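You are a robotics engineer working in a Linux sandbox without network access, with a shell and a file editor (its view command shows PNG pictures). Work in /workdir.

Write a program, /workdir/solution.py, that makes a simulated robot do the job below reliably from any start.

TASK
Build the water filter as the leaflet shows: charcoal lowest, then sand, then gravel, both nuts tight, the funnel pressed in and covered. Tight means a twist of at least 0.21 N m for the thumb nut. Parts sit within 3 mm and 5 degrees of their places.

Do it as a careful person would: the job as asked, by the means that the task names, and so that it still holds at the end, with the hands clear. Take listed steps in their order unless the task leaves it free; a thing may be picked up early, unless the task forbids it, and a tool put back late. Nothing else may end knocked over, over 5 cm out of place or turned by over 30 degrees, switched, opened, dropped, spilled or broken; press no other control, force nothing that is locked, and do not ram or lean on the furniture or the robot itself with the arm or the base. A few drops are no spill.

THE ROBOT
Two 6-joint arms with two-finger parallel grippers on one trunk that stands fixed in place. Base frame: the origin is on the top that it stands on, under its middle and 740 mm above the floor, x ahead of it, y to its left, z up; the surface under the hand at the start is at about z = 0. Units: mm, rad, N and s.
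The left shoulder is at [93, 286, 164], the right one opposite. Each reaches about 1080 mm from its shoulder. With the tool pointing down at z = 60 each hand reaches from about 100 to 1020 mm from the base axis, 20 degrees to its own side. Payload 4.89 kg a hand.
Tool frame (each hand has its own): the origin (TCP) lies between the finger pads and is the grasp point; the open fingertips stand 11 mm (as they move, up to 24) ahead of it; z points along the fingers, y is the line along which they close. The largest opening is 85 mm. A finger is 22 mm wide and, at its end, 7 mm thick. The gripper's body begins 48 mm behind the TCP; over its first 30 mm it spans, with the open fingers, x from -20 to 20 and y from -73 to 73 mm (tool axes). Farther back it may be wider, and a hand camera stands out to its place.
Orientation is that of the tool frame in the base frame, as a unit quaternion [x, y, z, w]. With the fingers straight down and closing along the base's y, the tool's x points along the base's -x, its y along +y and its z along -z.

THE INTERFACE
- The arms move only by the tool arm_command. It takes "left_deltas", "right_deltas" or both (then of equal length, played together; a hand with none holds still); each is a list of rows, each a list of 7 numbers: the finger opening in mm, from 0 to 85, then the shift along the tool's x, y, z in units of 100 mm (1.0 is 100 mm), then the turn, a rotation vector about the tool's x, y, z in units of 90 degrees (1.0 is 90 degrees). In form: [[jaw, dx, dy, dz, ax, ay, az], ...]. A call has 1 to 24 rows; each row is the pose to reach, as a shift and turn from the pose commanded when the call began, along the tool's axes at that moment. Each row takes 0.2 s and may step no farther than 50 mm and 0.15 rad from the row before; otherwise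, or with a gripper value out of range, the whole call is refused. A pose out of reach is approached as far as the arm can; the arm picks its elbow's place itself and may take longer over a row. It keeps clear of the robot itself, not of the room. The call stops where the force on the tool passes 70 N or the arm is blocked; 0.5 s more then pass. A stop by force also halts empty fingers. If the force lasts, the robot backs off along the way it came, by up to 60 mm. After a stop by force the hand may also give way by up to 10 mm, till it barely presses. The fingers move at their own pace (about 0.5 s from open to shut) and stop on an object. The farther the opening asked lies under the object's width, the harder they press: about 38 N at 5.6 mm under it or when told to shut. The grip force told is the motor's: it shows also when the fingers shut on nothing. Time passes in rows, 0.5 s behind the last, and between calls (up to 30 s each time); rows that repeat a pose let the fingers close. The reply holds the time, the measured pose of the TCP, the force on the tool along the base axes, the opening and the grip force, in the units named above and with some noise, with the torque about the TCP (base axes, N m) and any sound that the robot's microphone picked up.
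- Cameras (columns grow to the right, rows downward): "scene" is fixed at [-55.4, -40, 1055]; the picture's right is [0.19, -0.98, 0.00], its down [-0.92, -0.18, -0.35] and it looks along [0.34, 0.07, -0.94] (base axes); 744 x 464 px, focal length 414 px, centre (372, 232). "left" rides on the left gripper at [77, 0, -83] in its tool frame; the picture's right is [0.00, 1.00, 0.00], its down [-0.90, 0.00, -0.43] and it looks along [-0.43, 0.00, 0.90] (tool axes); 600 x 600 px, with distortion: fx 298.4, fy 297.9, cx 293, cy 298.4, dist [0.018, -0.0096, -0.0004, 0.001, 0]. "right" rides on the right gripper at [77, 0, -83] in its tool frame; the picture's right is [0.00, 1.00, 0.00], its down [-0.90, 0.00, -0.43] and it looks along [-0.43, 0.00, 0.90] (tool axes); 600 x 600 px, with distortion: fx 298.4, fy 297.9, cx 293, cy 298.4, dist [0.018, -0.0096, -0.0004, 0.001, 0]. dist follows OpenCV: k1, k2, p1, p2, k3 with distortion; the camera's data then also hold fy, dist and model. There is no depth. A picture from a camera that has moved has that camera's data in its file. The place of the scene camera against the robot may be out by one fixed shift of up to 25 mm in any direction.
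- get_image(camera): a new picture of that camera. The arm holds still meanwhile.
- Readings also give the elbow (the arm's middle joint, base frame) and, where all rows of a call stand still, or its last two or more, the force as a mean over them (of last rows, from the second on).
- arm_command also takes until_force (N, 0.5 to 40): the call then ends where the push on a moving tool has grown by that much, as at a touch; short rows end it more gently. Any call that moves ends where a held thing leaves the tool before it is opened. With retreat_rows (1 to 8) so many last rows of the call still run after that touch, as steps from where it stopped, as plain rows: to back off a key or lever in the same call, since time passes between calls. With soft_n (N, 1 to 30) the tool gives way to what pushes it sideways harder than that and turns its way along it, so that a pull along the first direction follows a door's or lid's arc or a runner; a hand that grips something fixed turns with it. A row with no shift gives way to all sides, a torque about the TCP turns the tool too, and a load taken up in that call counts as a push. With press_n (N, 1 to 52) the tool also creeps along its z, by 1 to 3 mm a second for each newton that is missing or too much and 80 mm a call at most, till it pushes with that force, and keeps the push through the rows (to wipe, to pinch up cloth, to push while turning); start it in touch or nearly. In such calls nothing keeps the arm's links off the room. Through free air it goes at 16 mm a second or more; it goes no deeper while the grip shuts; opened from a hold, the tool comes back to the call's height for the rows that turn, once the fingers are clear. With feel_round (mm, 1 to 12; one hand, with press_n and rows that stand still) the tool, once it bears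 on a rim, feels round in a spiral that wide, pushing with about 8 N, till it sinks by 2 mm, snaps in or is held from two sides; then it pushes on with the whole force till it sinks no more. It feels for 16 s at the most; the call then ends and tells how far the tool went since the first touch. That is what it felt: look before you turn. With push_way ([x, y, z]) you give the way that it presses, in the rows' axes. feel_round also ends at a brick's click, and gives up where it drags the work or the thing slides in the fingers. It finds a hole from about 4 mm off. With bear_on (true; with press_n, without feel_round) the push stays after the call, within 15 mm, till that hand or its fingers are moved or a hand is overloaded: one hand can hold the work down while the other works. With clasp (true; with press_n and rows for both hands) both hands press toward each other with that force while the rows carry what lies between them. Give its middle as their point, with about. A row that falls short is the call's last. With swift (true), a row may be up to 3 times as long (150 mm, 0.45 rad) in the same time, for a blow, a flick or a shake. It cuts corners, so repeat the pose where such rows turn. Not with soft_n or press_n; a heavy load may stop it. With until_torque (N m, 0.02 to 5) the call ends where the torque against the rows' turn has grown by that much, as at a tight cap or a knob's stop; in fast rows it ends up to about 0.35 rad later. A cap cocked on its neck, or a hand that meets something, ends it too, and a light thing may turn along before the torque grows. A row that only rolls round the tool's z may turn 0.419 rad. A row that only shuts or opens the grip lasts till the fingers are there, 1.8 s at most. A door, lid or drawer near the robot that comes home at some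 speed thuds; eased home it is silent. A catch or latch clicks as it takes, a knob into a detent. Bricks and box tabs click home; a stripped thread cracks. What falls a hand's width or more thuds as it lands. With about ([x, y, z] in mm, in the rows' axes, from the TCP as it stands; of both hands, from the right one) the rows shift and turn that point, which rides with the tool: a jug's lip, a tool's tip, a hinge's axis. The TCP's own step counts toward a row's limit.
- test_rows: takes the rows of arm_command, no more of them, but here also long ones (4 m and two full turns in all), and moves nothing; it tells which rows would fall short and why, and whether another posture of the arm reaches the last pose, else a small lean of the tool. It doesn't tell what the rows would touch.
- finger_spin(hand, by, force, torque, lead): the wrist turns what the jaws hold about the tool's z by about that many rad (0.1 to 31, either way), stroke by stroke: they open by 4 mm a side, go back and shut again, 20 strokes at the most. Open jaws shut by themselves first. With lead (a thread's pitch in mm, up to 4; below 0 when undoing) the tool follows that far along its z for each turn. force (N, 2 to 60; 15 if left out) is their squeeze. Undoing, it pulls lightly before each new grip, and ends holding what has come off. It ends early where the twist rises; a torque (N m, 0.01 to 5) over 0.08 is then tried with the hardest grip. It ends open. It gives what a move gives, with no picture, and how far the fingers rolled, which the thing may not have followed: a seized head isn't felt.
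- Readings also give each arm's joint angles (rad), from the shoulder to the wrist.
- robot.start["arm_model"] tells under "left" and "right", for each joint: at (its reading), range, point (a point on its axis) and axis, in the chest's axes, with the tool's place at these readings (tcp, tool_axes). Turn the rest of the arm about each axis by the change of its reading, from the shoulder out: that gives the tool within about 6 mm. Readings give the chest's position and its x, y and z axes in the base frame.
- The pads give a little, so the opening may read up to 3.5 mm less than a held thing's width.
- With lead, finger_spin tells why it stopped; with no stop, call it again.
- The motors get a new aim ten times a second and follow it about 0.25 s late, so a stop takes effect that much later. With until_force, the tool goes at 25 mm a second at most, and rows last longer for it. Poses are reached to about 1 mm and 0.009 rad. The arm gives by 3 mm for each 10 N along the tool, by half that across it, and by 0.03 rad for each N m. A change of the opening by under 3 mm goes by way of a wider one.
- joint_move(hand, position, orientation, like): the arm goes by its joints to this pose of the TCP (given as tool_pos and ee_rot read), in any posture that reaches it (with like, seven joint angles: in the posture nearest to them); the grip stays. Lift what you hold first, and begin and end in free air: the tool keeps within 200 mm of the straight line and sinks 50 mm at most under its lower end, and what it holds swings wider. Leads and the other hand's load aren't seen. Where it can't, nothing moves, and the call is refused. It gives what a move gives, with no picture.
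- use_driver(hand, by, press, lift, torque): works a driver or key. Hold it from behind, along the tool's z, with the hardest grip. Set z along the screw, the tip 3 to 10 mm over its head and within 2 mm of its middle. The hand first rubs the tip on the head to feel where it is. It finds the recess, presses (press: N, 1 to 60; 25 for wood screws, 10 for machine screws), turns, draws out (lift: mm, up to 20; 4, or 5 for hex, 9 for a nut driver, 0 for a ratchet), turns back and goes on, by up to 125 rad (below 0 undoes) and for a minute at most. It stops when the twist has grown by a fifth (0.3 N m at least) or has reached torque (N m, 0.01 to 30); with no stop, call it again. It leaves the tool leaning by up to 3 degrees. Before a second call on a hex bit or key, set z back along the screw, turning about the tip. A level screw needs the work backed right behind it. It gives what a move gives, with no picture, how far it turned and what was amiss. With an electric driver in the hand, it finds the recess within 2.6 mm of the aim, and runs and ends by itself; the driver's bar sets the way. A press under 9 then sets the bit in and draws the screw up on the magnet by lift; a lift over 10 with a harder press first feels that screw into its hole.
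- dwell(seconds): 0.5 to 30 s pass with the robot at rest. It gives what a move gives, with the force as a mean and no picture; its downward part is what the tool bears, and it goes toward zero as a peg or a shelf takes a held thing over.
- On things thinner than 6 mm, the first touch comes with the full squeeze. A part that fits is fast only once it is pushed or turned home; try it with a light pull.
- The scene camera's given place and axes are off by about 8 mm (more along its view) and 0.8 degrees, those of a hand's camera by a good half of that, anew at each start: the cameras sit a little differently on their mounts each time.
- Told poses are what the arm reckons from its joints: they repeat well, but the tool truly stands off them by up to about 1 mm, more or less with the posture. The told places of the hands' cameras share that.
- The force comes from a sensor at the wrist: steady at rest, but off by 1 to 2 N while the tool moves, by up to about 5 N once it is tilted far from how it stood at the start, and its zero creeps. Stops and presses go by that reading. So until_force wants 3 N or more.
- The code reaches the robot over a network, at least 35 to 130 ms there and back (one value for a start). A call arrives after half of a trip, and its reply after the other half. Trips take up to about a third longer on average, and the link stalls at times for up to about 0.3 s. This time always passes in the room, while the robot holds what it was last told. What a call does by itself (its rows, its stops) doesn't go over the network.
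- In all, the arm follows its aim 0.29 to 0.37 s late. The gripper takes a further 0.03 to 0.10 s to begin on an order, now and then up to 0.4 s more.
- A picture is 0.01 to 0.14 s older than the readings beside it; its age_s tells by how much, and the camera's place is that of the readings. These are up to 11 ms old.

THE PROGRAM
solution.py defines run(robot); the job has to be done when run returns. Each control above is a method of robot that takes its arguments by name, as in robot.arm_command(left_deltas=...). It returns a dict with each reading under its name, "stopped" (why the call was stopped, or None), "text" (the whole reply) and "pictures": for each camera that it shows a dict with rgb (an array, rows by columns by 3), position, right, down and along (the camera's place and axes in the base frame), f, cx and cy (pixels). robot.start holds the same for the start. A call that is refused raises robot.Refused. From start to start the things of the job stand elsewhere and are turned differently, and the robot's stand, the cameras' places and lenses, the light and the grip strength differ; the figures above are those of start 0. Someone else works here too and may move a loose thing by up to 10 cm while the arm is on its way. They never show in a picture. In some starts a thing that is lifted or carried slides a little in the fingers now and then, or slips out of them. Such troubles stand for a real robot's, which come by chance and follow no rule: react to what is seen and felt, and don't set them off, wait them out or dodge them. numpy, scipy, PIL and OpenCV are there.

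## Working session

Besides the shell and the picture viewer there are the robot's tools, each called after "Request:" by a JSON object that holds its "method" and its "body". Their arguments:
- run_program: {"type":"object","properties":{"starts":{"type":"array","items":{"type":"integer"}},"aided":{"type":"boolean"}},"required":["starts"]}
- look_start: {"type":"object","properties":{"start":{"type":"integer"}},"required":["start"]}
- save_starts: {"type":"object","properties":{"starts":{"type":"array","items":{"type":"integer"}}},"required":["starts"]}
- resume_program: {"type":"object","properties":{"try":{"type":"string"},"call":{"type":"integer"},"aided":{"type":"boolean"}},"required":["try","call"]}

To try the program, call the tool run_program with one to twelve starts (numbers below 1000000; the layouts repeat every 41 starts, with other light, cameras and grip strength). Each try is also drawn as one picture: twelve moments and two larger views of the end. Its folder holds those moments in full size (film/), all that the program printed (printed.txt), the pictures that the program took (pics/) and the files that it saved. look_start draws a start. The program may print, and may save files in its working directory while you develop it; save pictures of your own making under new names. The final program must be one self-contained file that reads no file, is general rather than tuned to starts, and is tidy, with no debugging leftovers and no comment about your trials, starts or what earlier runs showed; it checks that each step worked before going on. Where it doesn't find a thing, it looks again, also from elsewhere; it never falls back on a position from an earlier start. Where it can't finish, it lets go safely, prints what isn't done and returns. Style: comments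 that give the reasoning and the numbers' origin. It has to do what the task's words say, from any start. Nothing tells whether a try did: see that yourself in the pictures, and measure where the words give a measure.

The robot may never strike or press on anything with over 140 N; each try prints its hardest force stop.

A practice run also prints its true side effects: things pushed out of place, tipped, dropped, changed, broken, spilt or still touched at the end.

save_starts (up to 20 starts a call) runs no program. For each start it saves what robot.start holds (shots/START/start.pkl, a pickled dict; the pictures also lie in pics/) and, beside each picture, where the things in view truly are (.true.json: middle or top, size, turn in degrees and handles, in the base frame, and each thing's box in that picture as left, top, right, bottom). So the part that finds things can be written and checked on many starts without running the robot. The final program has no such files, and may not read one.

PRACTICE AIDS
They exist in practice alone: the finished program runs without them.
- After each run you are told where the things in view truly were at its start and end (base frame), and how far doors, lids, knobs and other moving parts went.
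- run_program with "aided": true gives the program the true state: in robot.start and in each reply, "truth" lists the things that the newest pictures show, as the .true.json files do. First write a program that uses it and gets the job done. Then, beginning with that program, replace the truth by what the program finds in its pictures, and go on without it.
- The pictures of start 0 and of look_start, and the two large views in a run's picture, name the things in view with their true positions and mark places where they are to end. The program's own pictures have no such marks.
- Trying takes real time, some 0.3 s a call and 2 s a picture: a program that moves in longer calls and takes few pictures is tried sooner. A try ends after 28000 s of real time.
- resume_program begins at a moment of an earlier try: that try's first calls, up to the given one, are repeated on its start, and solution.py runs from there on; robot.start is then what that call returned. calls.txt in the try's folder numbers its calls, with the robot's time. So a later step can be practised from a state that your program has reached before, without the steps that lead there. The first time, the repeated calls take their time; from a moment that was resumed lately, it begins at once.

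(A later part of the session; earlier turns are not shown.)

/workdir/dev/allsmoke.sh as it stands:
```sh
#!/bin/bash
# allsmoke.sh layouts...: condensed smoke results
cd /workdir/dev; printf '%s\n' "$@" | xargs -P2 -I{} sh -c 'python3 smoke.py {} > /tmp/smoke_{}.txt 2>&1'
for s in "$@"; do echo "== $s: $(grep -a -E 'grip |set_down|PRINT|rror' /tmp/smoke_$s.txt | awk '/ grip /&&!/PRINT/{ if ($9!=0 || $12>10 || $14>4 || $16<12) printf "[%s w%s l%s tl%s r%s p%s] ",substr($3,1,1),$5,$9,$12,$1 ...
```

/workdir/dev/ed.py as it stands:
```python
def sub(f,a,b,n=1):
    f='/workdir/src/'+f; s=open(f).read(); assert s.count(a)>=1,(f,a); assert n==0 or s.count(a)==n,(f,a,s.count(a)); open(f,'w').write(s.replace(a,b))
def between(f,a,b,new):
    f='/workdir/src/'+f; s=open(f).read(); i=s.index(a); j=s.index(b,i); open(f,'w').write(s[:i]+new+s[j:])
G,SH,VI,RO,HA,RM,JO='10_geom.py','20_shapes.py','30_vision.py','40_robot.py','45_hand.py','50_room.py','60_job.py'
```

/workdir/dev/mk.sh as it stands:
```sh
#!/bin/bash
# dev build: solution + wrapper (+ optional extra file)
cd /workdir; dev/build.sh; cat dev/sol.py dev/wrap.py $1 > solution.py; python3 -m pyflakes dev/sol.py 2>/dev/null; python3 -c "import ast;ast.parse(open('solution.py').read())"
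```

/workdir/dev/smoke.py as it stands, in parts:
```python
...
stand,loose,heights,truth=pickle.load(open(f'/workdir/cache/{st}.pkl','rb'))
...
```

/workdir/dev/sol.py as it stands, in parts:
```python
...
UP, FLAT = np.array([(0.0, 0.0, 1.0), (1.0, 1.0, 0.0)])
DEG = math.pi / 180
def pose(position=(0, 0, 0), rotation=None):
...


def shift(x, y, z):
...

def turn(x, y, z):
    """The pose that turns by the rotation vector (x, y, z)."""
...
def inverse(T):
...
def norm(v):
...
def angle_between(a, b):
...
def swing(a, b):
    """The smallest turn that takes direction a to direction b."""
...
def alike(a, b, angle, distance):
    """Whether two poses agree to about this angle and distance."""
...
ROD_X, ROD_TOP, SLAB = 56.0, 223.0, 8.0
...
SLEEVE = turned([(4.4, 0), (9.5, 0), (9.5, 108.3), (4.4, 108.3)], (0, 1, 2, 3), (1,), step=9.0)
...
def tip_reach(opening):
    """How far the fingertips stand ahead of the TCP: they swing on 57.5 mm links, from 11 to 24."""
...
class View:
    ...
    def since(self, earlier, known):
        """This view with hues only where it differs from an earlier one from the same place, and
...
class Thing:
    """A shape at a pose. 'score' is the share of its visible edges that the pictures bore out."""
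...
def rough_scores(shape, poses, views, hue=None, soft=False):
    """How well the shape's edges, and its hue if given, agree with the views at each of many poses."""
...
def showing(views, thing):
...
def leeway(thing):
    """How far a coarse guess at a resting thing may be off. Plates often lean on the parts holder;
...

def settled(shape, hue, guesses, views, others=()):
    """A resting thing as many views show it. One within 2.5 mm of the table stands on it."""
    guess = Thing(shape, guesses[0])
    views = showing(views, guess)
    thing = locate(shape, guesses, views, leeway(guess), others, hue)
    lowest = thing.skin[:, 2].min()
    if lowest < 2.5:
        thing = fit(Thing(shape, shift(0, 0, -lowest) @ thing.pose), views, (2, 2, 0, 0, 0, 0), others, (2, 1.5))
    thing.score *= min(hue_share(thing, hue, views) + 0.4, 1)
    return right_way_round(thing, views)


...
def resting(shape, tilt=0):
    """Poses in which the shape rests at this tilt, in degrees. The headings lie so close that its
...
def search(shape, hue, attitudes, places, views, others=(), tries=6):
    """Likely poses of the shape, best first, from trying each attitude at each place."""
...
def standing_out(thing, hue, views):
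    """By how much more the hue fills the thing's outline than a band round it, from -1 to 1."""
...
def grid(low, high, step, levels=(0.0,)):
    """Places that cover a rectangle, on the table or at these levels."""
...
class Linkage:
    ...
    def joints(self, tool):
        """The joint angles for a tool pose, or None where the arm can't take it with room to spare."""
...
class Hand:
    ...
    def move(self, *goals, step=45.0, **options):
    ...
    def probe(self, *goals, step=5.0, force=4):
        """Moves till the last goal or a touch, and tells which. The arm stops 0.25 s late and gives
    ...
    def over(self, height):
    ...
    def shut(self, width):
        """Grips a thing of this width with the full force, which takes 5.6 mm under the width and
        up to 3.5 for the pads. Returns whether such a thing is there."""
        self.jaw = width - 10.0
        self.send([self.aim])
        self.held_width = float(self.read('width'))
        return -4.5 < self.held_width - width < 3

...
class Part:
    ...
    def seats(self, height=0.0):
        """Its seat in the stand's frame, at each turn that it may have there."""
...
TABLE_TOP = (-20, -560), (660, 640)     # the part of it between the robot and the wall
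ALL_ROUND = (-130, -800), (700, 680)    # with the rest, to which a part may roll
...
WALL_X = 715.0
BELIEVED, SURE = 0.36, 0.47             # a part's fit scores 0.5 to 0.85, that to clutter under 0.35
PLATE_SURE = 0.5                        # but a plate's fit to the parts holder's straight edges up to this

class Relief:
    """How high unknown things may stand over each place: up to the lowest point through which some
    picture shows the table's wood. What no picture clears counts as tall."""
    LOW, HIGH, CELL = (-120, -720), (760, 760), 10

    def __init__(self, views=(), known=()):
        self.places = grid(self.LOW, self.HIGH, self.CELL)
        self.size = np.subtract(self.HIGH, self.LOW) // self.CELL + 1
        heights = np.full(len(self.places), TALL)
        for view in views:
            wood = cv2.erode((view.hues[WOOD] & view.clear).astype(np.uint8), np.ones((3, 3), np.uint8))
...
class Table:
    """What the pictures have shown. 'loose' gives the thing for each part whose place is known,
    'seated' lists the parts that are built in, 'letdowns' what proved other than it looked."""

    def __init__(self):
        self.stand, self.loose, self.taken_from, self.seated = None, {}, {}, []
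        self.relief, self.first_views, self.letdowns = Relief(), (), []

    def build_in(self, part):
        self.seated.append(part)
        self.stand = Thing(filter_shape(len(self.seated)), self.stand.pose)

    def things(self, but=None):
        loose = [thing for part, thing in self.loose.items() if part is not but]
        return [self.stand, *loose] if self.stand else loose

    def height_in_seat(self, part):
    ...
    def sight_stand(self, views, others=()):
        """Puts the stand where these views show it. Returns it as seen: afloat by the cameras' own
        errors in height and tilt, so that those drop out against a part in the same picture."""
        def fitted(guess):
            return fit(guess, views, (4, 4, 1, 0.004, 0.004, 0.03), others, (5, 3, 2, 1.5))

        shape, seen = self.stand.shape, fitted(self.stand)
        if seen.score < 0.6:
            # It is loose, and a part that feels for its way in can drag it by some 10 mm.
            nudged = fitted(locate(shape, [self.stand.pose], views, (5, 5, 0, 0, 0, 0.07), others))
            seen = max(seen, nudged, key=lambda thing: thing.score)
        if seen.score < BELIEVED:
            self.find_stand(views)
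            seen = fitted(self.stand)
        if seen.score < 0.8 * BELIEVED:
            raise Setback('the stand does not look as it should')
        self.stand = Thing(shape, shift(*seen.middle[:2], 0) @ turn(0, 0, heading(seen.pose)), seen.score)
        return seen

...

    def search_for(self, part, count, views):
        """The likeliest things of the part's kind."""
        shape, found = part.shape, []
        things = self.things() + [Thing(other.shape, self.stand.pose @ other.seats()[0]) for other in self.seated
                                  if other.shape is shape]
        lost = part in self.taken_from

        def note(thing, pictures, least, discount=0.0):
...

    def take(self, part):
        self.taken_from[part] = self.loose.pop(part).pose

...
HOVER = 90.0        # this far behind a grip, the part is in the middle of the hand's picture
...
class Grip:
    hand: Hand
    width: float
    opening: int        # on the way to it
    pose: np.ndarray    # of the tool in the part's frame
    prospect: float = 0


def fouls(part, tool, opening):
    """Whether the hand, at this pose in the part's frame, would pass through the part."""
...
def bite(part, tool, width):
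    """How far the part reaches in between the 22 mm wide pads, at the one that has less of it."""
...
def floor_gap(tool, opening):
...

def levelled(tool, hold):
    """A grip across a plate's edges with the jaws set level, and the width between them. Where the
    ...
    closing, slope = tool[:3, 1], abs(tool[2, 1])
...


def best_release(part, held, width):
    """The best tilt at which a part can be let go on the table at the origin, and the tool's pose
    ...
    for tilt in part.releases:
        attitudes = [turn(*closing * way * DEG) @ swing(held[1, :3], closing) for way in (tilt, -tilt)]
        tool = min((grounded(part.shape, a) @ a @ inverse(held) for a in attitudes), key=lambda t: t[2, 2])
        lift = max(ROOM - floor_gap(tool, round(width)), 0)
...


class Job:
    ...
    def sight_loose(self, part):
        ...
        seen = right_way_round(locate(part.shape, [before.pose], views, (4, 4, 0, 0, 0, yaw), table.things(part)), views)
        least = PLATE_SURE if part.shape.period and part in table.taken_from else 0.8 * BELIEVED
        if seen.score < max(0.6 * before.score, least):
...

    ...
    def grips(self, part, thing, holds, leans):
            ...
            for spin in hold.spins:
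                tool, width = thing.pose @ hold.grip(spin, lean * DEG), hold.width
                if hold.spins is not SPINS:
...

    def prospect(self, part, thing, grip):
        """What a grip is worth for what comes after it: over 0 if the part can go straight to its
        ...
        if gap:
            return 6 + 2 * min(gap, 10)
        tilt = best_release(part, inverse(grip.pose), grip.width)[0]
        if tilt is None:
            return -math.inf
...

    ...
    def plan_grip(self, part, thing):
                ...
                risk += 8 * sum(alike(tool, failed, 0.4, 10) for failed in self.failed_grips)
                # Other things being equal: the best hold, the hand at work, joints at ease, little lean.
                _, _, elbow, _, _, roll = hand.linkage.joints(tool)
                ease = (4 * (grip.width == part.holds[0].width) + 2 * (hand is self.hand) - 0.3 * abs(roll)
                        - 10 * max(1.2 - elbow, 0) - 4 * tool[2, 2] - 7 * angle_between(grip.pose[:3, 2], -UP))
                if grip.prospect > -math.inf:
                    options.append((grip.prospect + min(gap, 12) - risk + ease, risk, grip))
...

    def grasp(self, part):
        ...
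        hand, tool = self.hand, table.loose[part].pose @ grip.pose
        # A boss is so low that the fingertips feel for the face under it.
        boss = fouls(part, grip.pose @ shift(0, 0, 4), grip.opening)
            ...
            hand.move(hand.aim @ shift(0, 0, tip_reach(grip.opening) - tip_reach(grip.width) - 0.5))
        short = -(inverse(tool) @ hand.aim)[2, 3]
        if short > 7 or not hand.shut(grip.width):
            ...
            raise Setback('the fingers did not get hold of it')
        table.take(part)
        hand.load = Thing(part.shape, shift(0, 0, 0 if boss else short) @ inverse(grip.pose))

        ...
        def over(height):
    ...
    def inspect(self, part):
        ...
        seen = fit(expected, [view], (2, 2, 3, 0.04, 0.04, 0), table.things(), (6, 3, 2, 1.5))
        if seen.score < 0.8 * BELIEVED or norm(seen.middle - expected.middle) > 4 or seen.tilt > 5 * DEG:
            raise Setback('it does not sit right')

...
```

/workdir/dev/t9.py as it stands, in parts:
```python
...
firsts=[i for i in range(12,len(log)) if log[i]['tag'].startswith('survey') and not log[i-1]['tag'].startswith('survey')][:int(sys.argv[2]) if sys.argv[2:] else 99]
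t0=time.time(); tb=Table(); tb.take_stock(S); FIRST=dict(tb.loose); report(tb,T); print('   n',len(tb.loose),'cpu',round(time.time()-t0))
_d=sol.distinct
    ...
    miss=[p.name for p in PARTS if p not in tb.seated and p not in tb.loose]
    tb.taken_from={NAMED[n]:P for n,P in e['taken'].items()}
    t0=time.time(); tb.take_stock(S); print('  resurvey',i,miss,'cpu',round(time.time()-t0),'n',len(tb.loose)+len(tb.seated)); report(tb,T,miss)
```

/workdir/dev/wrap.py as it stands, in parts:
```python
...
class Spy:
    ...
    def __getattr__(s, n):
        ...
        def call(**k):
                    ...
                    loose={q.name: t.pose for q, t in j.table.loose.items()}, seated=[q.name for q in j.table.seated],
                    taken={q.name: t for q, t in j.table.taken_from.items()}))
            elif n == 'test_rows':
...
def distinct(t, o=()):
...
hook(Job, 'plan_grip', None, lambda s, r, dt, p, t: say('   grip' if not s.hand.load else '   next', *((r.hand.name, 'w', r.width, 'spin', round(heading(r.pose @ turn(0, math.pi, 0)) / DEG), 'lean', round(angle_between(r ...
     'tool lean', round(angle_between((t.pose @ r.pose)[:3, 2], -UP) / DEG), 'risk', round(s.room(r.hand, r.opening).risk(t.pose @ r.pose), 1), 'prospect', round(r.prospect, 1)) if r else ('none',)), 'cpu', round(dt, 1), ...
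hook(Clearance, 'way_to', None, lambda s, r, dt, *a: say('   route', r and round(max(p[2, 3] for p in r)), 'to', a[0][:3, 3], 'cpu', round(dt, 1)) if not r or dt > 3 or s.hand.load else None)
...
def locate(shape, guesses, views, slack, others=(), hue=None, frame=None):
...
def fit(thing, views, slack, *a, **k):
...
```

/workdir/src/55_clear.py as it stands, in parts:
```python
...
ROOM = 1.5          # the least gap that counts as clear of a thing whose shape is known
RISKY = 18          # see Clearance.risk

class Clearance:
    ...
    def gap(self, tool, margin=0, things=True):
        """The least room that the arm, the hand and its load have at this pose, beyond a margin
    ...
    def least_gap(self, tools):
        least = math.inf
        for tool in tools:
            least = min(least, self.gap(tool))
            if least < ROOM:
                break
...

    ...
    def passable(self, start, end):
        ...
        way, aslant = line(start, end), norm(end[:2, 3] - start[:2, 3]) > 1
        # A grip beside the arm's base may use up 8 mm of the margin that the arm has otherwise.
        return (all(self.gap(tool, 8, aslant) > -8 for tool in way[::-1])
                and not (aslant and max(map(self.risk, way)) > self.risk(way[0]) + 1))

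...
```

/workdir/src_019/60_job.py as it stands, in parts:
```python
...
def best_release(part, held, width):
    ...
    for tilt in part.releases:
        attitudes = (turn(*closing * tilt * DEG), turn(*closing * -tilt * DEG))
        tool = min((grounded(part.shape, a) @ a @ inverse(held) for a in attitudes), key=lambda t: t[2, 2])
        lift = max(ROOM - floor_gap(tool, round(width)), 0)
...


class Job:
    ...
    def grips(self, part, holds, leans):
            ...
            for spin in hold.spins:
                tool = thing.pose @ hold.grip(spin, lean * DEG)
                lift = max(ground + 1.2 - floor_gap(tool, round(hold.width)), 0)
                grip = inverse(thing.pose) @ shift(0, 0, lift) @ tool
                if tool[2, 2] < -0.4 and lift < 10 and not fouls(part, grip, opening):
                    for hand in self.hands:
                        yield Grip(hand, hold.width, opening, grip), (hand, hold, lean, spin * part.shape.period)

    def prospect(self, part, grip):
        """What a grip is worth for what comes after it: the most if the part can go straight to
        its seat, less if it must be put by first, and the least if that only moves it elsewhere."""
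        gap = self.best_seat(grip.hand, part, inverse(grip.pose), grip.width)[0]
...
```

```bash
cd /workdir/dev; cat > /tmp/e4.py <<'EOF'
from ed import *
between(JO,"def levelled(tool, hold):","def best_release(","")
sub(JO,'''        attitudes = [turn(*closing * way * DEG) @ swing(held[1, :3], closing) for way in (tilt, -tilt)]
''','''        attitudes = (turn(*closing * tilt * DEG), turn(*closing * -tilt * DEG))
''')
between(JO,'''                tool, width = thing.pose @ hold.grip(spin, lean * DEG), hold.width''','''    def prospect(''','''                tool = thing.pose @ hold.grip(spin, lean * DEG)
                lift = max(ground + 1.2 - floor_gap(tool, round(hold.width)), 0)
                grip = inverse(thing.pose) @ shift(0, 0, lift) @ tool
                if tool[2, 2] > -0.4 or lift > 12 or fouls(part, grip, round(hold.width + 14)):
                    continue
                depth = bite(part, grip, hold.width)
                for hand in self.hands if depth > 2 else ():
                    yield Grip(hand, hold.width, opening, grip, depth), (hand, hold, lean, spin * part.shape.period)

''')
sub(JO,'''    pose: np.ndarray    # of the tool in the part's frame
''','''    pose: np.ndarray    # of the tool in the part's frame
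    bite: float
''')
sub(JO,'''        if gap:
            return 6 + 2 * min(gap, 10)
''','''        if gap:
            # A camera that looks along a plate sees little of the stand past it.
            return 6 + 2 * min(gap, 10) - 4 * (part.shape.period > 0 and abs(grip.pose[0, 0]) > 0.85)
''')
sub(JO,'''                # Other things being equal: the best hold, the hand at work, joints at ease, little lean.
                _, _, elbow, _, _, roll = hand.linkage.joints(tool)
                ease = (4 * (grip.width == part.holds[0].width) + 2 * (hand is self.hand) - 0.3 * abs(roll)
                        - 10 * max(1.2 - elbow, 0) - 4 * tool[2, 2] - 7 * angle_between(grip.pose[:3, 2], -UP))
''','''                # Other things being equal: a good hold, the hand at work, joints at ease, little lean.
                _, _, elbow, _, _, roll = hand.linkage.joints(tool)
                ease = (4 * (grip.width == part.holds[0].width) + 2 * min(grip.bite, 5.5) + 2 * (hand is self.hand)
                        - 0.3 * abs(roll) - 10 * max(1.2 - elbow, 0)
                        - 4 * tool[2, 2] - 7 * angle_between(grip.pose[:3, 2], -UP))
''')
between(JO,'''        # A boss is so low that the fingertips feel''','''        short = -(inverse(tool)''','''        # To get enough of a low boss or edge, the fingertips feel for the face or the table under it.
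        boss = fouls(part, grip.pose @ shift(0, 0, 4), grip.opening)
        feel = 5 if boss or grip.bite < 6 else 0
        hand.move(tool @ shift(0, 0, 15 - HOVER))
        if hand.probe(tool @ shift(0, 0, -6)) or hand.probe(tool @ shift(0, 0, feel), step=1.0):
            # They come forward as they shut, so they first draw back by that much.
            forward = tip_reach(grip.width) - tip_reach(grip.opening)
            down = floor_gap(hand.aim, grip.opening) - floor_gap(hand.aim, round(grip.width))
            hand.move(hand.aim @ shift(0, 0, -forward - 0.5) if boss else hand.over(down + 0.5))
''')
sub(JO,'''        table.take(part)
        hand.load = Thing(''','''        table.lifted_from[part] = table.loose[part].pose
        table.take(part)
        hand.load = Thing(''')
sub(JO,'''        if seen.score < 0.8 * BELIEVED or norm(seen.middle - expected.middle) > 4 or seen.tilt > 5 * DEG:
''','''        # A sleeve's mirroring sides tell its place less well, but on its rod it can't be far out.
        allowed = 8 if part.shape is SLEEVE else 4
        if seen.score < 0.8 * BELIEVED or norm(seen.middle - expected.middle) > allowed or seen.tilt > 5 * DEG:
''')
sub('55_clear.py','''        least = math.inf
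        for tool in tools:
            least = min(least, self.gap(tool))
''','''        """The room at the first of these poses and at the others, by which the hand comes and goes."""
        least = math.inf
        for k, tool in enumerate(tools):
            least = min(least, self.gap(tool, SPARE) + SPARE if k else self.gap(tool))
''')
sub('55_clear.py','''        # A grip beside the arm's base may use up 8 mm of the margin that the arm has otherwise.
        return (all(self.gap(tool, 8, aslant) > -8 for tool in way[::-1])
''','''        return (all(self.gap(tool, SPARE, aslant) > -SPARE for tool in way[::-1])
''')
sub('55_clear.py','''RISKY = 18 ''','''SPARE = 8           # so much of their margin may the arms use up on the way to a tight place
RISKY = 18 ''')
sub(HA,"return -4.5 < self.held_width - width < 3","return -4 < self.held_width - width < 3")
sub(RM,'''            seen = max(seen, nudged, key=lambda thing: thing.score)
''','''            # Where a load hides most of it, a wrong place can fit as well as the right one.
            seen = nudged if nudged.score > seen.score + 0.12 else seen
''')
sub(RM,'''    """What the pictures have shown. 'loose' gives the thing for each part whose place is known,
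    'seated' lists the parts that are built in, 'letdowns' what proved other than it looked."""

    def __init__(self):
        self.stand, self.loose, self.taken_from, self.seated = None, {}, {}, []
        self.relief, self.first_views, self.letdowns = Relief(), (), []
''','''    """What the pictures have shown. 'loose' gives the thing for each part whose place is known,
    'taken_from' where the others were last seen, 'lifted_from' where a hand last got hold of them.
    'seated' lists the parts that are built in, 'letdowns' what proved other than it looked."""

    def __init__(self):
        self.stand, self.loose, self.taken_from, self.lifted_from, self.seated = None, {}, {}, {}, []
        self.relief, self.first_views, self.letdowns = Relief(), (), []
''')
between(RM,'''    def search_for(self, part, count, views):''','''    def take(self, part):''','''    def there_from_the_start(self, thing, views):
        before, now = (fit(thing, showing(pictures, thing), (1, 1, 1, 0, 0, 0)).score
                       for pictures in (self.first_views, views))
        return before > 0.75 * now

    def search_for(self, part, count, views):
        """The likeliest things of the part's kind."""
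        shape, found = part.shape, []
        things = self.things() + [Thing(other.shape, self.stand.pose @ other.seats()[0]) for other in self.seated
                                  if other.shape is shape]
        lost, thorough = part in self.taken_from, len(views) > len(self.first_views)

        def note(thing, pictures, least, discount=0.0):
            # A part that has fallen shows its edges less well, but it stands out from the table.
            thing.score += 0.2 * standing_out(thing, part.hue, pictures) if lost else 0
            if thing.score > max(least, PLAIN if lost and shape.period else 0):
                found.append(thing)
            thing.score -= discount + sum(
                0.08 + 0.07 * (abs(thing.tilt - other.tilt) < 0.7) for other in self.letdowns
                if other.shape is shape and norm(thing.middle - other.middle) < 0.4 * shape.reach)

        def hunt(tilts, area, levels, pictures, least, discount=0.0):
            for tilt in tilts:
                for thing in search(shape, part.hue, resting(shape, tilt), grid(*area, 7, levels), pictures, things,
                                    2 * count + 3):
                    # What has lain still all along is not the part that was in the hand.
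                    if part not in self.lifted_from or not self.there_from_the_start(thing, views):
                        note(thing, pictures, least, discount)

        def enough(least):
            return sum(thing.score > least for thing in distinct(found, things)) >= count

        # The parts holder is 5 mm thick, and its rails for the plates stand higher.
        levels = (0, 12) if shape.period else (2,)
        if not lost:
            # Clutter easily passes for a lying part, so that needs more views and a better fit.
            hunt([0], TABLE_TOP, levels, views, BELIEVED)
            if thorough and not enough(BELIEVED):
                hunt(part.tilts, TABLE_TOP, levels, views, SURE)
            return distinct(found, things)[:count]
        # A part that got away may be back in its place, or on the way into its seat.
        for place in (places[part] for places in (self.taken_from, self.lifted_from) if part in places):
            note(settled(shape, part.hue, [place], views, things), views, BELIEVED)
        way_in = np.array([self.stand.pose @ part.seats(height)[0]
                           for height in np.arange(0, part.thread + part.entry + 1, 2)])
        way_in = way_in[np.argsort(-rough_scores(shape, way_in, views))[:4]]
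        note(settled(shape, part.hue, way_in, views, things, snug=shape is SLEEVE), views, BELIEVED)
        # Else it lies where the pictures have changed. Failing that, it is in the stand, or was
        # overlooked. Till all viewpoints have been tried, only a plain sighting counts.
        news = [view.since(first, things) for view in views for first in self.first_views
                if view.lens is first.lens and alike(view.tool, first.tool, 0.05, 3)]
        tilts, least = (0, *part.tilts), SURE if thorough else PLAIN
        hunt(tilts, ALL_ROUND, levels, news, least - 0.1 * thorough)
        if not enough(SURE + 0.18):
            middle, ledges = self.stand.middle[:2], {12, 88, part.seat[1], ROD_TOP if shape.period else 12}
            hunt(tilts, (middle - 80, middle + 80), sorted(ledges), views, least, 0.1)
        if not enough(BELIEVED):
            hunt(tilts, TABLE_TOP, levels, views, least, 0.1)
        return [Thing(shape, thing.pose, max(thing.score - 0.2, 0)) for thing in distinct(found, things)[:count]]

''')
between(RM,"BELIEVED, SURE = ","\n\nclass Relief",'''# A part's fit scores 0.5 to 0.85, that to clutter mostly under 0.35. To the parts holder's straight
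# rails a plate or a lying sleeve may fit with nearly 0.5, or PLAIN with the bonus for a fallen part.
BELIEVED, SURE, PLAIN = 0.36, 0.47, 0.57
''')
sub(JO,"least = PLATE_SURE if part.shape.period","least = 0.5 if part.shape.period")
sub(VI,'''def settled(shape, hue, guesses, views, others=()):
    """A resting thing as many views show it. One within 2.5 mm of the table stands on it."""
    guess = Thing(shape, guesses[0])
    views = showing(views, guess)
    thing = locate(shape, guesses, views, leeway(guess), others, hue)
''','''def settled(shape, hue, guesses, views, others=(), snug=False):
    """A resting thing as many views show it. One within 2.5 mm of the table stands on it, and a
    snug one can't be far from the first guess."""
    guess = Thing(shape, guesses[0])
    views = showing(views, guess)
    thing = (fit(guess, views, (1, 1, 1, 0, 0, 0), others) if snug
             else locate(shape, guesses, views, leeway(guess), others, hue))
''')
EOF
PYTHONPATH=/workdir/dev python3 /tmp/e4.py && sed -i "s/taken={q.name: t for q, t in j.table.taken_from.items()}))/taken={q.name: t for q, t in j.table.taken_from.items()}, lifted={q.name: t for q, t in j.table.lifted_from.items()}))/; s/'prospect', round(r.prospect, 1))/'prospect', round(r.prospect, 1), 'bite', round(r.bite, 1))/" wrap.py && sed -i "s/    tb.taken_from={NAMED\[n\]:P for n,P in e\['taken'\].items()}/    tb.taken_from={NAMED[n]:P for n,P in e['taken'].items()}; tb.lifted_from={NAMED[n]:P for n,P in e.get('lifted',e['taken']).items()}/" t9.py && ./mk.sh && timeout 300 ./allsmoke.sh 13 7 16 22 21 3 39 14 2>&1 | cut -c1-260; grep -a -h -m2 " grip " /tmp/smoke_{13,7,16}.txt | cut -c1-120
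```

```text
== 13: [r w24 l0 tl22 r0.0 p21.8]   The filter is built.; 
== 7: [r w54 l0 tl20 r0.0 p0] SET(set_down:spout) [r w52 l15 tl15 r0.0 p0] SET(set_down:charcoal) [r w52 l30 tl30 r0.0 p17.8]   The filter is built.; 
== 16: [l w54 l45 tl47 r0.7 p0] SET(set_down:spout)   The filter is built.; 
== 22: [l w24 l0 tl30 r0.1 p26] [l w52 l15 tl15 r0.0 p0] SET(set_down:charcoal) [r w52 l15 tl15 r0.0 p26] [r w30 l0 tl0 r6.5 p26]   The filter is built.; 
== 21: [l w54 l30 tl37 r1.6 p0] SET(set_down:spout) [l w20 l15 tl15 r1.0 p26]   The filter is built.; 
== 3: [r w54 l0 tl7 r2.8 p0] SET(set_down:spout) [l w20 l15 tl15 r4.9 p26] [l w32 l15 tl19 r0.6 p21.3]   The filter is built.; 
== 39: [r w20 l0 tl0 r9.1 p26] [r w54 l15 tl3 r0.6 p0] SET(set_down:top)   The filter is built.; 
== 14: [l w20 l15 tl15 r0.5 p26] [l w20 l15 tl15 r4.5 p26]   The filter is built.; 
  75.3    grip left w 54 spin -75 lean 0 tool lean 0 risk 0.0 prospect 26 bite 26.0 cpu 0.4 
 128.1    grip right w 24 spin 60 lean 0 tool lean 22 risk 0.0 prospect 21.8 bite 5.6 cpu 0.1 
  75.5    grip right w 54 spin 75 lean 0 tool lean 0 risk 0.0 prospect 26 bite 26.0 cpu 0.7 
 116.0    grip right w 54 spin 0 lean 0 tool lean 20 risk 0.0 prospect 0 bite 6.8 cpu 0.8 
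  76.1    grip right w 54 spin 45 lean 0 tool lean 0 risk 0.0 prospect 26 bite 26.0 cpu 0.8 
 118.0    grip left w 54 spin 0 lean 45 tool lean 47 risk 0.7 prospect 0 bite 13.5 cpu 0.8 
```

```bash
cd /workdir/dev; cat > /tmp/e5.py <<'EOF'
from ed import *
sub(JO,"feel = 5 if boss or grip.bite < 6 else 0","feel = 5 if boss or part.shape.period else 0")
sub(JO,"# To get enough of a low boss or edge, the fingertips","# To get enough of a low boss or a plate's edge, the fingertips")
EOF
PYTHONPATH=/workdir/dev python3 /tmp/e5.py; ./mk.sh; (timeout 280 python3 t9.py 021_start16 2 > /tmp/a.txt 2>&1 & timeout 280 python3 t9.py 021_start12 4 > /tmp/b.txt 2>&1; wait); cut -c1-250 /tmp/a.txt /tmp/b.txt
```

```text
021_start16 sand 0.66 t0; top plate 0.66 t0; funnel 0.63 t0; nut 0.65 t0; nut 0.65 t0; charcoal 0.76 t0; gravel 0.61 t0; spout plate 0.78 t25; sleeve 0.52 t0; sleeve 0.52 t0; lid 0.70 t0; cup 0.64 t0
   n 12 cpu 51
      cands spout plate [(0.9, [276.0, 454.0, 17.0], 4)]
  resurvey 17 ['spout plate'] cpu 17 n 12
021_start16 spout plate 0.70 t4
      cands spout plate [(0.96, [298.0, -51.0, 12.0], 0)]
  resurvey 30 ['spout plate'] cpu 22 n 12
021_start16 spout plate 0.76 t0
021_start12 sand 0.75 t0; top plate 0.69 t23; funnel 0.74 t0; nut 0.74 t0; nut 0.68 t0; charcoal 0.81 t0; gravel 0.64 t0; spout plate 0.75 t0; sleeve 0.50 t0; sleeve 0.42 t0; lid 0.72 t0; cup 0.61 t0
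   n 12 cpu 54
      cands cup [(0.72, [170.0, -219.0, 27.0], 90)]
  resurvey 13 ['cup'] cpu 17 n 12
021_start12 cup 0.52 t90
      cands cup [(0.7, [354.0, -32.0, 27.0], 90)]
  resurvey 27 ['cup'] cpu 18 n 12
021_start12 cup 0.50 t90
      cands cup [(0.77, [414.0, 1.0, 26.0], 0)]
  resurvey 40 ['cup'] cpu 17 n 12
021_start12 cup 0.57 t0
      cands cup [(0.76, [456.0, -66.0, 26.0], 0)]
  resurvey 53 ['cup'] cpu 18 n 12
021_start12 cup 0.56 t0
```

```bash
cd /workdir/dev; sed -i 's/^t0=time.time(); tb=Table()/if os.environ.get("ONLY"): firsts=[int(x) for x in os.environ["ONLY"].split()]\nt0=time.time(); tb=Table()/' t9.py; (ONLY="62 99" timeout 280 python3 t9.py 021_start16 > /tmp/a.txt 2>&1 & timeout 280 python3 t9.py 021_start17 > /tmp/b.txt 2>&1; wait); cut -c1-250 /tmp/a.txt /tmp/b.txt | grep -v "sand 0"
```

```text
   n 12 cpu 55
      cands first sleeve [(0.53, [134.0, 153.0, 142.0], 0)]
  resurvey 62 ['first sleeve'] cpu 18 n 12
021_start16 sleeve 0.33 t0
  resurvey 99 [] cpu 8 n 12
021_start16 top plate 0.78 t0; funnel 0.60 t0; nut 0.64 t0; nut 0.65 t0; sleeve 0.57 t0; lid 0.70 t0; sleeve 0.33 ![ 341.  -525.2   18.6] err[ 206.  -677.2 -123.4] tilt 90/0
   n 12 cpu 61
      cands first sleeve [(0.56, [374.0, -137.0, 142.0], 0)]
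  resurvey 37 ['first sleeve'] cpu 20 n 12
021_start17 sleeve 0.36 t0
```

Request:
{"method": "run_program", "body": {"starts": [57,48,19,20,24,26,27,29], "aided": true}}

```text
start 57: the program ran to its end; ended at 1332 s after 549 calls; force stops 0; side effects: none; picture: runs/022_start57/film.png
truly, at the start (base frame, mm): filter stand middle [182.0, 123.0, 111.0], turned 150.0 degrees; steel cup middle [254.0, -73.0, 26.0], turned 35.0 degrees; spacer sleeve middle [410.0, 468.0, 59.0], turned -81.0 degrees; spacer sleeve middle [418.0, 419.0, 59.0], turned -81.0 degrees; spout plate middle [216.0, 440.0, 17.0], turned -117.0 degrees; top plate middle [409.0, 563.0, 10.0], turned 141.0 degrees; charcoal cartridge middle [155.0, -51.0, 22.0], turned 95.0 degrees; sand cartridge middle [445.0, -81.0, 22.0], turned -178.0 degrees; gravel cartridge middle [444.0, 64.0, 22.0], turned 117.0 degrees; funnel lid middle [400.0, -166.0, 14.0], turned -10.0 degrees; thumb nut middle [209.0, -159.0, 8.0], turned -85.0 degrees; thumb nut middle [589.0, -193.0, 8.0], turned 16.0 degrees; funnel middle [336.0, 95.0, 26.0], turned -19.0 degrees; leaflet middle [614.0, 90.0, 133.0], turned -90.0 degrees; parts holder middle [337.0, 386.0, 14.0], turned -81.0 degrees; red fuse middle [397.0, -290.0, 23.0], turned -90.0 degrees
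truly, at the end (base frame, mm): filter stand middle [182.0, 123.0, 111.0], turned 149.0 degrees; spacer sleeve middle [135.0, 152.0, 142.0], turned -172.0 degrees; spout plate middle [183.0, 123.0, 83.0], turned 149.0 degrees; top plate middle [183.0, 123.0, 206.0], turned 149.0 degrees; gravel cartridge middle [183.0, 124.0, 181.0], turned 101.0 degrees; funnel lid middle [184.0, 123.0, 264.0], turned 33.0 degrees; thumb nut middle [134.0, 151.0, 212.0], turned -95.0 degrees; thumb nut middle [230.0, 94.0, 212.0], turned 17.0 degrees; funnel middle [183.0, 123.0, 232.0], turned -5.0 degrees
411 charcoal: it is not where it was
1332 The filter is built.

start 48: the program ran to its end; ended at 1450 s after 636 calls; force stops 0; side effects: none; picture: runs/022_start48/film.png
truly, at the start (base frame, mm): filter stand middle [347.0, -145.0, 111.0], turned -77.0 degrees; steel cup middle [99.0, -80.0, 26.0], turned -6.0 degrees; spacer sleeve middle [317.0, 260.0, 59.0], turned -102.0 degrees; spacer sleeve middle [306.0, 211.0, 59.0], turned -102.0 degrees; spout plate middle [81.0, 182.0, 12.0], turned 90.0 degrees; top plate middle [224.0, 208.0, 27.0], turned -102.0 degrees; charcoal cartridge middle [262.0, -340.0, 22.0], turned -63.0 degrees; sand cartridge middle [238.0, 1.0, 22.0], turned 36.0 degrees; funnel lid middle [376.0, -290.0, 14.0], turned -72.0 degrees; thumb nut middle [422.0, -398.0, 8.0], turned -177.0 degrees; thumb nut middle [232.0, -173.0, 8.0], turned 141.0 degrees; funnel middle [368.0, -6.0, 26.0], turned -83.0 degrees; leaflet middle [552.0, -70.0, 133.0], turned -87.0 degrees; red fuse middle [347.0, -440.0, 23.0], turned -90.0 degrees; blue fuse middle [347.0, -476.0, 23.0], turned -90.0 degrees; battery cell middle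 [267.0, -440.0, 38.0], turned -90.0 degrees
truly, at the end (base frame, mm): filter stand middle [346.0, -145.0, 111.0], turned -77.0 degrees; steel cup middle [345.0, -146.0, 38.0], turned -22.0 degrees; spacer sleeve middle [333.0, -90.0, 142.0], turned -86.0 degrees; spacer sleeve middle [358.0, -199.0, 142.0], turned -84.0 degrees; spout plate middle [345.0, -145.0, 83.0], turned 103.0 degrees; top plate middle [345.0, -146.0, 206.0], turned -78.0 degrees; charcoal cartridge middle [346.0, -145.0, 109.0], turned -35.0 degrees; sand cartridge middle [346.0, -145.0, 145.0], turned 48.0 degrees; gravel cartridge middle [346.0, -146.0, 181.0], turned -155.0 degrees; funnel lid middle [346.0, -145.0, 264.0], turned -29.0 degrees; thumb nut middle [358.0, -200.0, 212.0], turned 180.0 degrees; thumb nut middle [333.0, -90.0, 212.0], turned 94.0 degrees; funnel middle [345.0, -146.0, 232.0], turned -62.0 degrees
196 spout plate: it left the fingers
336 spout plate: it left the fingers
1450 The filter is built.

start 19: the program ran to its end; ended at 1054 s after 402 calls; force stops 0; side effects: none; picture: runs/022_start19/film.png
truly, at the start (base frame, mm): filter stand middle [352.0, 0.0, 111.0], turned 4.0 degrees; steel cup middle [309.0, -142.0, 26.0], turned 14.0 degrees; spacer sleeve middle [465.0, 292.0, 59.0], turned -95.0 degrees; spacer sleeve middle [460.0, 242.0, 59.0], turned -95.0 degrees; spout plate middle [146.0, 4.0, 12.0], turned -86.0 degrees; top plate middle [266.0, 306.0, 15.0], turned 25.0 degrees; charcoal cartridge middle [430.0, -181.0, 22.0], turned 137.0 degrees; sand cartridge middle [214.0, -122.0, 22.0], turned -172.0 degrees; gravel cartridge middle [294.0, -240.0, 22.0], turned 147.0 degrees; funnel lid middle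 [541.0, -313.0, 14.0], turned -167.0 degrees; thumb nut middle [403.0, -100.0, 8.0], turned 6.0 degrees; thumb nut middle [397.0, -276.0, 8.0], turned 11.0 degrees; funnel middle [162.0, 198.0, 26.0], turned -92.0 degrees; leaflet middle [614.0, -10.0, 133.0], turned -90.0 degrees; red fuse middle [397.0, -390.0, 23.0], turned -90.0 degrees; parts holder middle [374.0, 229.0, 14.0], turned -95.0 degrees
truly, at the end (base frame, mm): filter stand middle [351.0, 0.0, 111.0], turned 4.0 degrees; steel cup middle [350.0, -1.0, 38.0], turned 34.0 degrees; spacer sleeve middle [407.0, 3.0, 142.0], turned -122.0 degrees; spacer sleeve middle [296.0, -5.0, 142.0], turned 133.0 degrees; spout plate middle [350.0, 0.0, 83.0], turned -176.0 degrees; top plate middle [351.0, 0.0, 206.0], turned 4.0 degrees; charcoal cartridge middle [350.0, 0.0, 109.0], turned 171.0 degrees; sand cartridge middle [351.0, 0.0, 145.0], turned 177.0 degrees; gravel cartridge middle [351.0, 0.0, 181.0], turned 166.0 degrees; funnel lid middle [350.0, 1.0, 264.0], turned -133.0 degrees; thumb nut middle [295.0, -4.0, 212.0], turned -2.0 degrees; thumb nut middle [407.0, 4.0, 212.0], turned 18.0 degrees; funnel middle [351.0, 0.0, 232.0], turned -133.0 degrees
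1054 The filter is built.

start 20: the program ran to its end; ended at 1167 s after 443 calls; force stops 0; side effects: none; picture: runs/022_start20/film.png
truly, at the start (base frame, mm): filter stand middle [233.0, -59.0, 111.0], turned 89.0 degrees; steel cup middle [369.0, -284.0, 26.0], turned -141.0 degrees; spacer sleeve middle [371.0, 349.0, 59.0], turned -83.0 degrees; spacer sleeve middle [377.0, 299.0, 59.0], turned -83.0 degrees; spout plate middle [165.0, 148.0, 12.0], turned -39.0 degrees; top plate middle [300.0, 270.0, 27.0], turned -83.0 degrees; charcoal cartridge middle [70.0, -101.0, 22.0], turned -17.0 degrees; sand cartridge middle [464.0, -283.0, 22.0], turned -112.0 degrees; funnel lid middle [344.0, -155.0, 14.0], turned -163.0 degrees; thumb nut middle [268.0, -247.0, 8.0], turned 134.0 degrees; thumb nut middle [415.0, -78.0, 8.0], turned 57.0 degrees; funnel middle [421.0, 99.0, 26.0], turned 95.0 degrees; red fuse middle [347.0, -390.0, 23.0], turned -90.0 degrees; leaflet middle [572.0, 9.0, 133.0], turned -90.0 degrees; blue fuse middle [347.0, -426.0, 23.0], turned -90.0 degrees; yellow fuse middle [347.0, -462.0, 23.0], turned -90.0 degrees
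truly, at the end (base frame, mm): filter stand middle [233.0, -61.0, 111.0], turned 88.0 degrees; steel cup middle [233.0, -61.0, 38.0], turned -99.0 degrees; spacer sleeve middle [235.0, -4.0, 142.0], turned 140.0 degrees; spacer sleeve middle [231.0, -116.0, 142.0], turned -129.0 degrees; spout plate middle [234.0, -61.0, 83.0], turned -92.0 degrees; top plate middle [234.0, -61.0, 206.0], turned -92.0 degrees; charcoal cartridge middle [234.0, -62.0, 109.0], turned -34.0 degrees; sand cartridge middle [234.0, -62.0, 145.0], turned -69.0 degrees; gravel cartridge middle [234.0, -62.0, 181.0], turned -84.0 degrees; funnel lid middle [234.0, -62.0, 264.0], turned -150.0 degrees; thumb nut middle [235.0, -5.0, 212.0], turned 140.0 degrees; thumb nut middle [231.0, -117.0, 212.0], turned 43.0 degrees; funnel middle [234.0, -61.0, 232.0], turned 93.0 degrees
1167 The filter is built.

start 24: the program ran to its end; ended at 1789 s after 796 calls; force stops 0; side effects: none; picture: runs/022_start24/film.png
truly, at the start (base frame, mm): filter stand middle [339.0, 121.0, 111.0], turned 147.0 degrees; steel cup middle [212.0, -19.0, 26.0], turned -146.0 degrees; spacer sleeve middle [410.0, 422.0, 59.0], turned -99.0 degrees; spacer sleeve middle [402.0, 372.0, 59.0], turned -99.0 degrees; spout plate middle [232.0, 323.0, 17.0], turned -153.0 degrees; top plate middle [332.0, 489.0, 13.0], turned 86.0 degrees; charcoal cartridge middle [256.0, -163.0, 22.0], turned 52.0 degrees; sand cartridge middle [397.0, -45.0, 22.0], turned 126.0 degrees; gravel cartridge middle [378.0, -143.0, 22.0], turned -164.0 degrees; funnel lid middle [530.0, -185.0, 14.0], turned 151.0 degrees; thumb nut middle [169.0, -122.0, 8.0], turned 21.0 degrees; thumb nut middle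 [478.0, 53.0, 8.0], turned 141.0 degrees; funnel middle [546.0, 469.0, 26.0], turned 24.0 degrees; leaflet middle [615.0, 106.0, 133.0], turned -91.0 degrees; red fuse middle [397.0, -290.0, 23.0], turned -90.0 degrees; blue fuse middle [397.0, -326.0, 23.0], turned -90.0 degrees
truly, at the end (base frame, mm): filter stand middle [339.0, 121.0, 111.0], turned 147.0 degrees; steel cup middle [339.0, 121.0, 38.0], turned 174.0 degrees; spout plate middle [339.0, 122.0, 83.0], turned -33.0 degrees; top plate middle [340.0, 121.0, 206.0], turned -33.0 degrees; charcoal cartridge middle [339.0, 122.0, 109.0], turned 33.0 degrees; sand cartridge middle [340.0, 122.0, 145.0], turned 108.0 degrees; funnel lid middle [340.0, 121.0, 264.0], turned 163.0 degrees; thumb nut middle [292.0, 152.0, 212.0], turned -176.0 degrees; thumb nut middle [386.0, 90.0, 212.0], turned 138.0 degrees; funnel middle [340.0, 121.0, 232.0], turned -22.0 degrees
148 cup: it left the fingers
321 cup: it left the fingers
730 gravel: it left the fingers
1360 second nut: it left the fingers
1788 The filter is built.

start 26: the program ran to its end; ended at 1072 s after 430 calls; force stops 0; side effects: none; picture: runs/022_start26/film.png
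truly, at the start (base frame, mm): filter stand middle [239.0, -16.0, 111.0], turned -67.0 degrees; steel cup middle [345.0, -187.0, 26.0], turned 176.0 degrees; spacer sleeve middle [432.0, 268.0, 59.0], turned -99.0 degrees; spacer sleeve middle [424.0, 219.0, 59.0], turned -99.0 degrees; spout plate middle [213.0, 244.0, 15.0], turned -172.0 degrees; top plate middle [342.0, 212.0, 27.0], turned -99.0 degrees; charcoal cartridge middle [427.0, -112.0, 22.0], turned -10.0 degrees; sand cartridge middle [467.0, 3.0, 22.0], turned 106.0 degrees; gravel cartridge middle [155.0, -206.0, 22.0], turned -11.0 degrees; funnel lid middle [580.0, -348.0, 14.0], turned -77.0 degrees; thumb nut middle [204.0, -289.0, 8.0], turned -163.0 degrees; thumb nut middle [404.0, -333.0, 8.0], turned -70.0 degrees; funnel middle [422.0, 118.0, 31.0], turned -85.0 degrees; leaflet middle [623.0, -62.0, 133.0], turned -90.0 degrees; parts holder middle [337.0, 213.0, 14.0], turned -99.0 degrees; red fuse middle [397.0, -440.0, 23.0], turned -90.0 degrees
truly, at the end (base frame, mm): filter stand middle [238.0, -16.0, 111.0], turned -67.0 degrees; steel cup middle [237.0, -17.0, 38.0], turned -130.0 degrees; spout plate middle [238.0, -17.0, 83.0], turned 113.0 degrees; top plate middle [238.0, -17.0, 206.0], turned -67.0 degrees; charcoal cartridge middle [238.0, -17.0, 109.0], turned 13.0 degrees; sand cartridge middle [237.0, -17.0, 145.0], turned 100.0 degrees; gravel cartridge middle [237.0, -18.0, 181.0], turned 27.0 degrees; funnel lid middle [237.0, -17.0, 264.0], turned 6.0 degrees; thumb nut middle [260.0, -67.0, 212.0], turned -167.0 degrees; thumb nut middle [216.0, 35.0, 212.0], turned -15.0 degrees; funnel middle [238.0, -17.0, 232.0], turned -107.0 degrees
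1072 The filter is built.

start 27: the program ran to its end; ended at 1030 s after 407 calls; force stops 0; side effects: none; picture: runs/022_start27/film.png
truly, at the start (base frame, mm): filter stand middle [338.0, 2.0, 111.0], turned -91.0 degrees; steel cup middle [185.0, 0.0, 26.0], turned -120.0 degrees; spacer sleeve middle [458.0, 304.0, 59.0], turned -93.0 degrees; spacer sleeve middle [456.0, 254.0, 59.0], turned -93.0 degrees; spout plate middle [122.0, 111.0, 12.0], turned 3.0 degrees; top plate middle [527.0, 323.0, 10.0], turned -87.0 degrees; charcoal cartridge middle [184.0, -142.0, 22.0], turned 146.0 degrees; sand cartridge middle [453.0, 71.0, 22.0], turned 56.0 degrees; gravel cartridge middle [296.0, -234.0, 22.0], turned 25.0 degrees; funnel lid middle [347.0, -135.0, 14.0], turned 122.0 degrees; thumb nut middle [233.0, 96.0, 8.0], turned 95.0 degrees; thumb nut middle [559.0, -344.0, 8.0], turned 133.0 degrees; funnel middle [241.0, 403.0, 26.0], turned 43.0 degrees; leaflet middle [608.0, 9.0, 133.0], turned -90.0 degrees; red fuse middle [397.0, -390.0, 23.0], turned -90.0 degrees; blue fuse middle [397.0, -426.0, 23.0], turned -90.0 degrees
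truly, at the end (base frame, mm): filter stand middle [339.0, 2.0, 111.0], turned -91.0 degrees; steel cup middle [339.0, 1.0, 38.0], turned -137.0 degrees; spacer sleeve middle [338.0, -55.0, 142.0], turned -155.0 degrees; spacer sleeve middle [340.0, 57.0, 142.0], turned 41.0 degrees; spout plate middle [339.0, 2.0, 83.0], turned -91.0 degrees; top plate middle [338.0, 1.0, 206.0], turned -91.0 degrees; charcoal cartridge middle [339.0, 2.0, 109.0], turned 145.0 degrees; sand cartridge middle [339.0, 1.0, 145.0], turned 55.0 degrees; gravel cartridge middle [339.0, 1.0, 181.0], turned 55.0 degrees; funnel lid middle [338.0, 2.0, 264.0], turned 31.0 degrees; thumb nut middle [340.0, 58.0, 212.0], turned 70.0 degrees; thumb nut middle [338.0, -54.0, 212.0], turned 150.0 degrees; funnel middle [338.0, 1.0, 232.0], turned -19.0 degrees
1030 The filter is built.

start 29: the program ran to its end; ended at 1381 s after 598 calls; force stops 0; side effects: none; picture: runs/022_start29/film.png
truly, at the start (base frame, mm): filter stand middle [167.0, 37.0, 111.0], turned 73.0 degrees; steel cup middle [268.0, -139.0, 26.0], turned -23.0 degrees; spacer sleeve middle [445.0, 315.0, 59.0], turned -90.0 degrees; spacer sleeve middle [445.0, 265.0, 59.0], turned -90.0 degrees; spout plate middle [200.0, 234.0, 12.0], turned 106.0 degrees; top plate middle [347.0, 74.0, 18.0], turned 14.0 degrees; charcoal cartridge middle [461.0, -225.0, 22.0], turned 78.0 degrees; sand cartridge middle [292.0, -226.0, 22.0], turned -162.0 degrees; funnel lid middle [415.0, -134.0, 14.0], turned 59.0 degrees; thumb nut middle [374.0, -223.0, 8.0], turned 130.0 degrees; thumb nut middle [401.0, 53.0, 8.0], turned 14.0 degrees; funnel middle [527.0, 279.0, 26.0], turned -60.0 degrees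; leaflet middle [611.0, 3.0, 133.0], turned -91.0 degrees; red fuse middle [397.0, -390.0, 23.0], turned -90.0 degrees
truly, at the end (base frame, mm): filter stand middle [166.0, 37.0, 111.0], turned 74.0 degrees; steel cup middle [165.0, 37.0, 38.0], turned -30.0 degrees; spacer sleeve middle [150.0, -16.0, 142.0], turned 169.0 degrees; spout plate middle [165.0, 37.0, 83.0], turned 73.0 degrees; top plate middle [166.0, 38.0, 206.0], turned 73.0 degrees; charcoal cartridge middle [165.0, 37.0, 109.0], turned 91.0 degrees; sand cartridge middle [165.0, 37.0, 145.0], turned -162.0 degrees; gravel cartridge middle [165.0, 38.0, 181.0], turned 53.0 degrees; funnel lid middle [166.0, 37.0, 264.0], turned 42.0 degrees; thumb nut middle [182.0, 91.0, 212.0], turned 97.0 degrees; thumb nut middle [150.0, -16.0, 212.0], turned 9.0 degrees; funnel middle [166.0, 38.0, 232.0], turned -91.0 degrees
158 cup: it left the fingers
382 sand: it left the fingers
1381 The filter is built.
```

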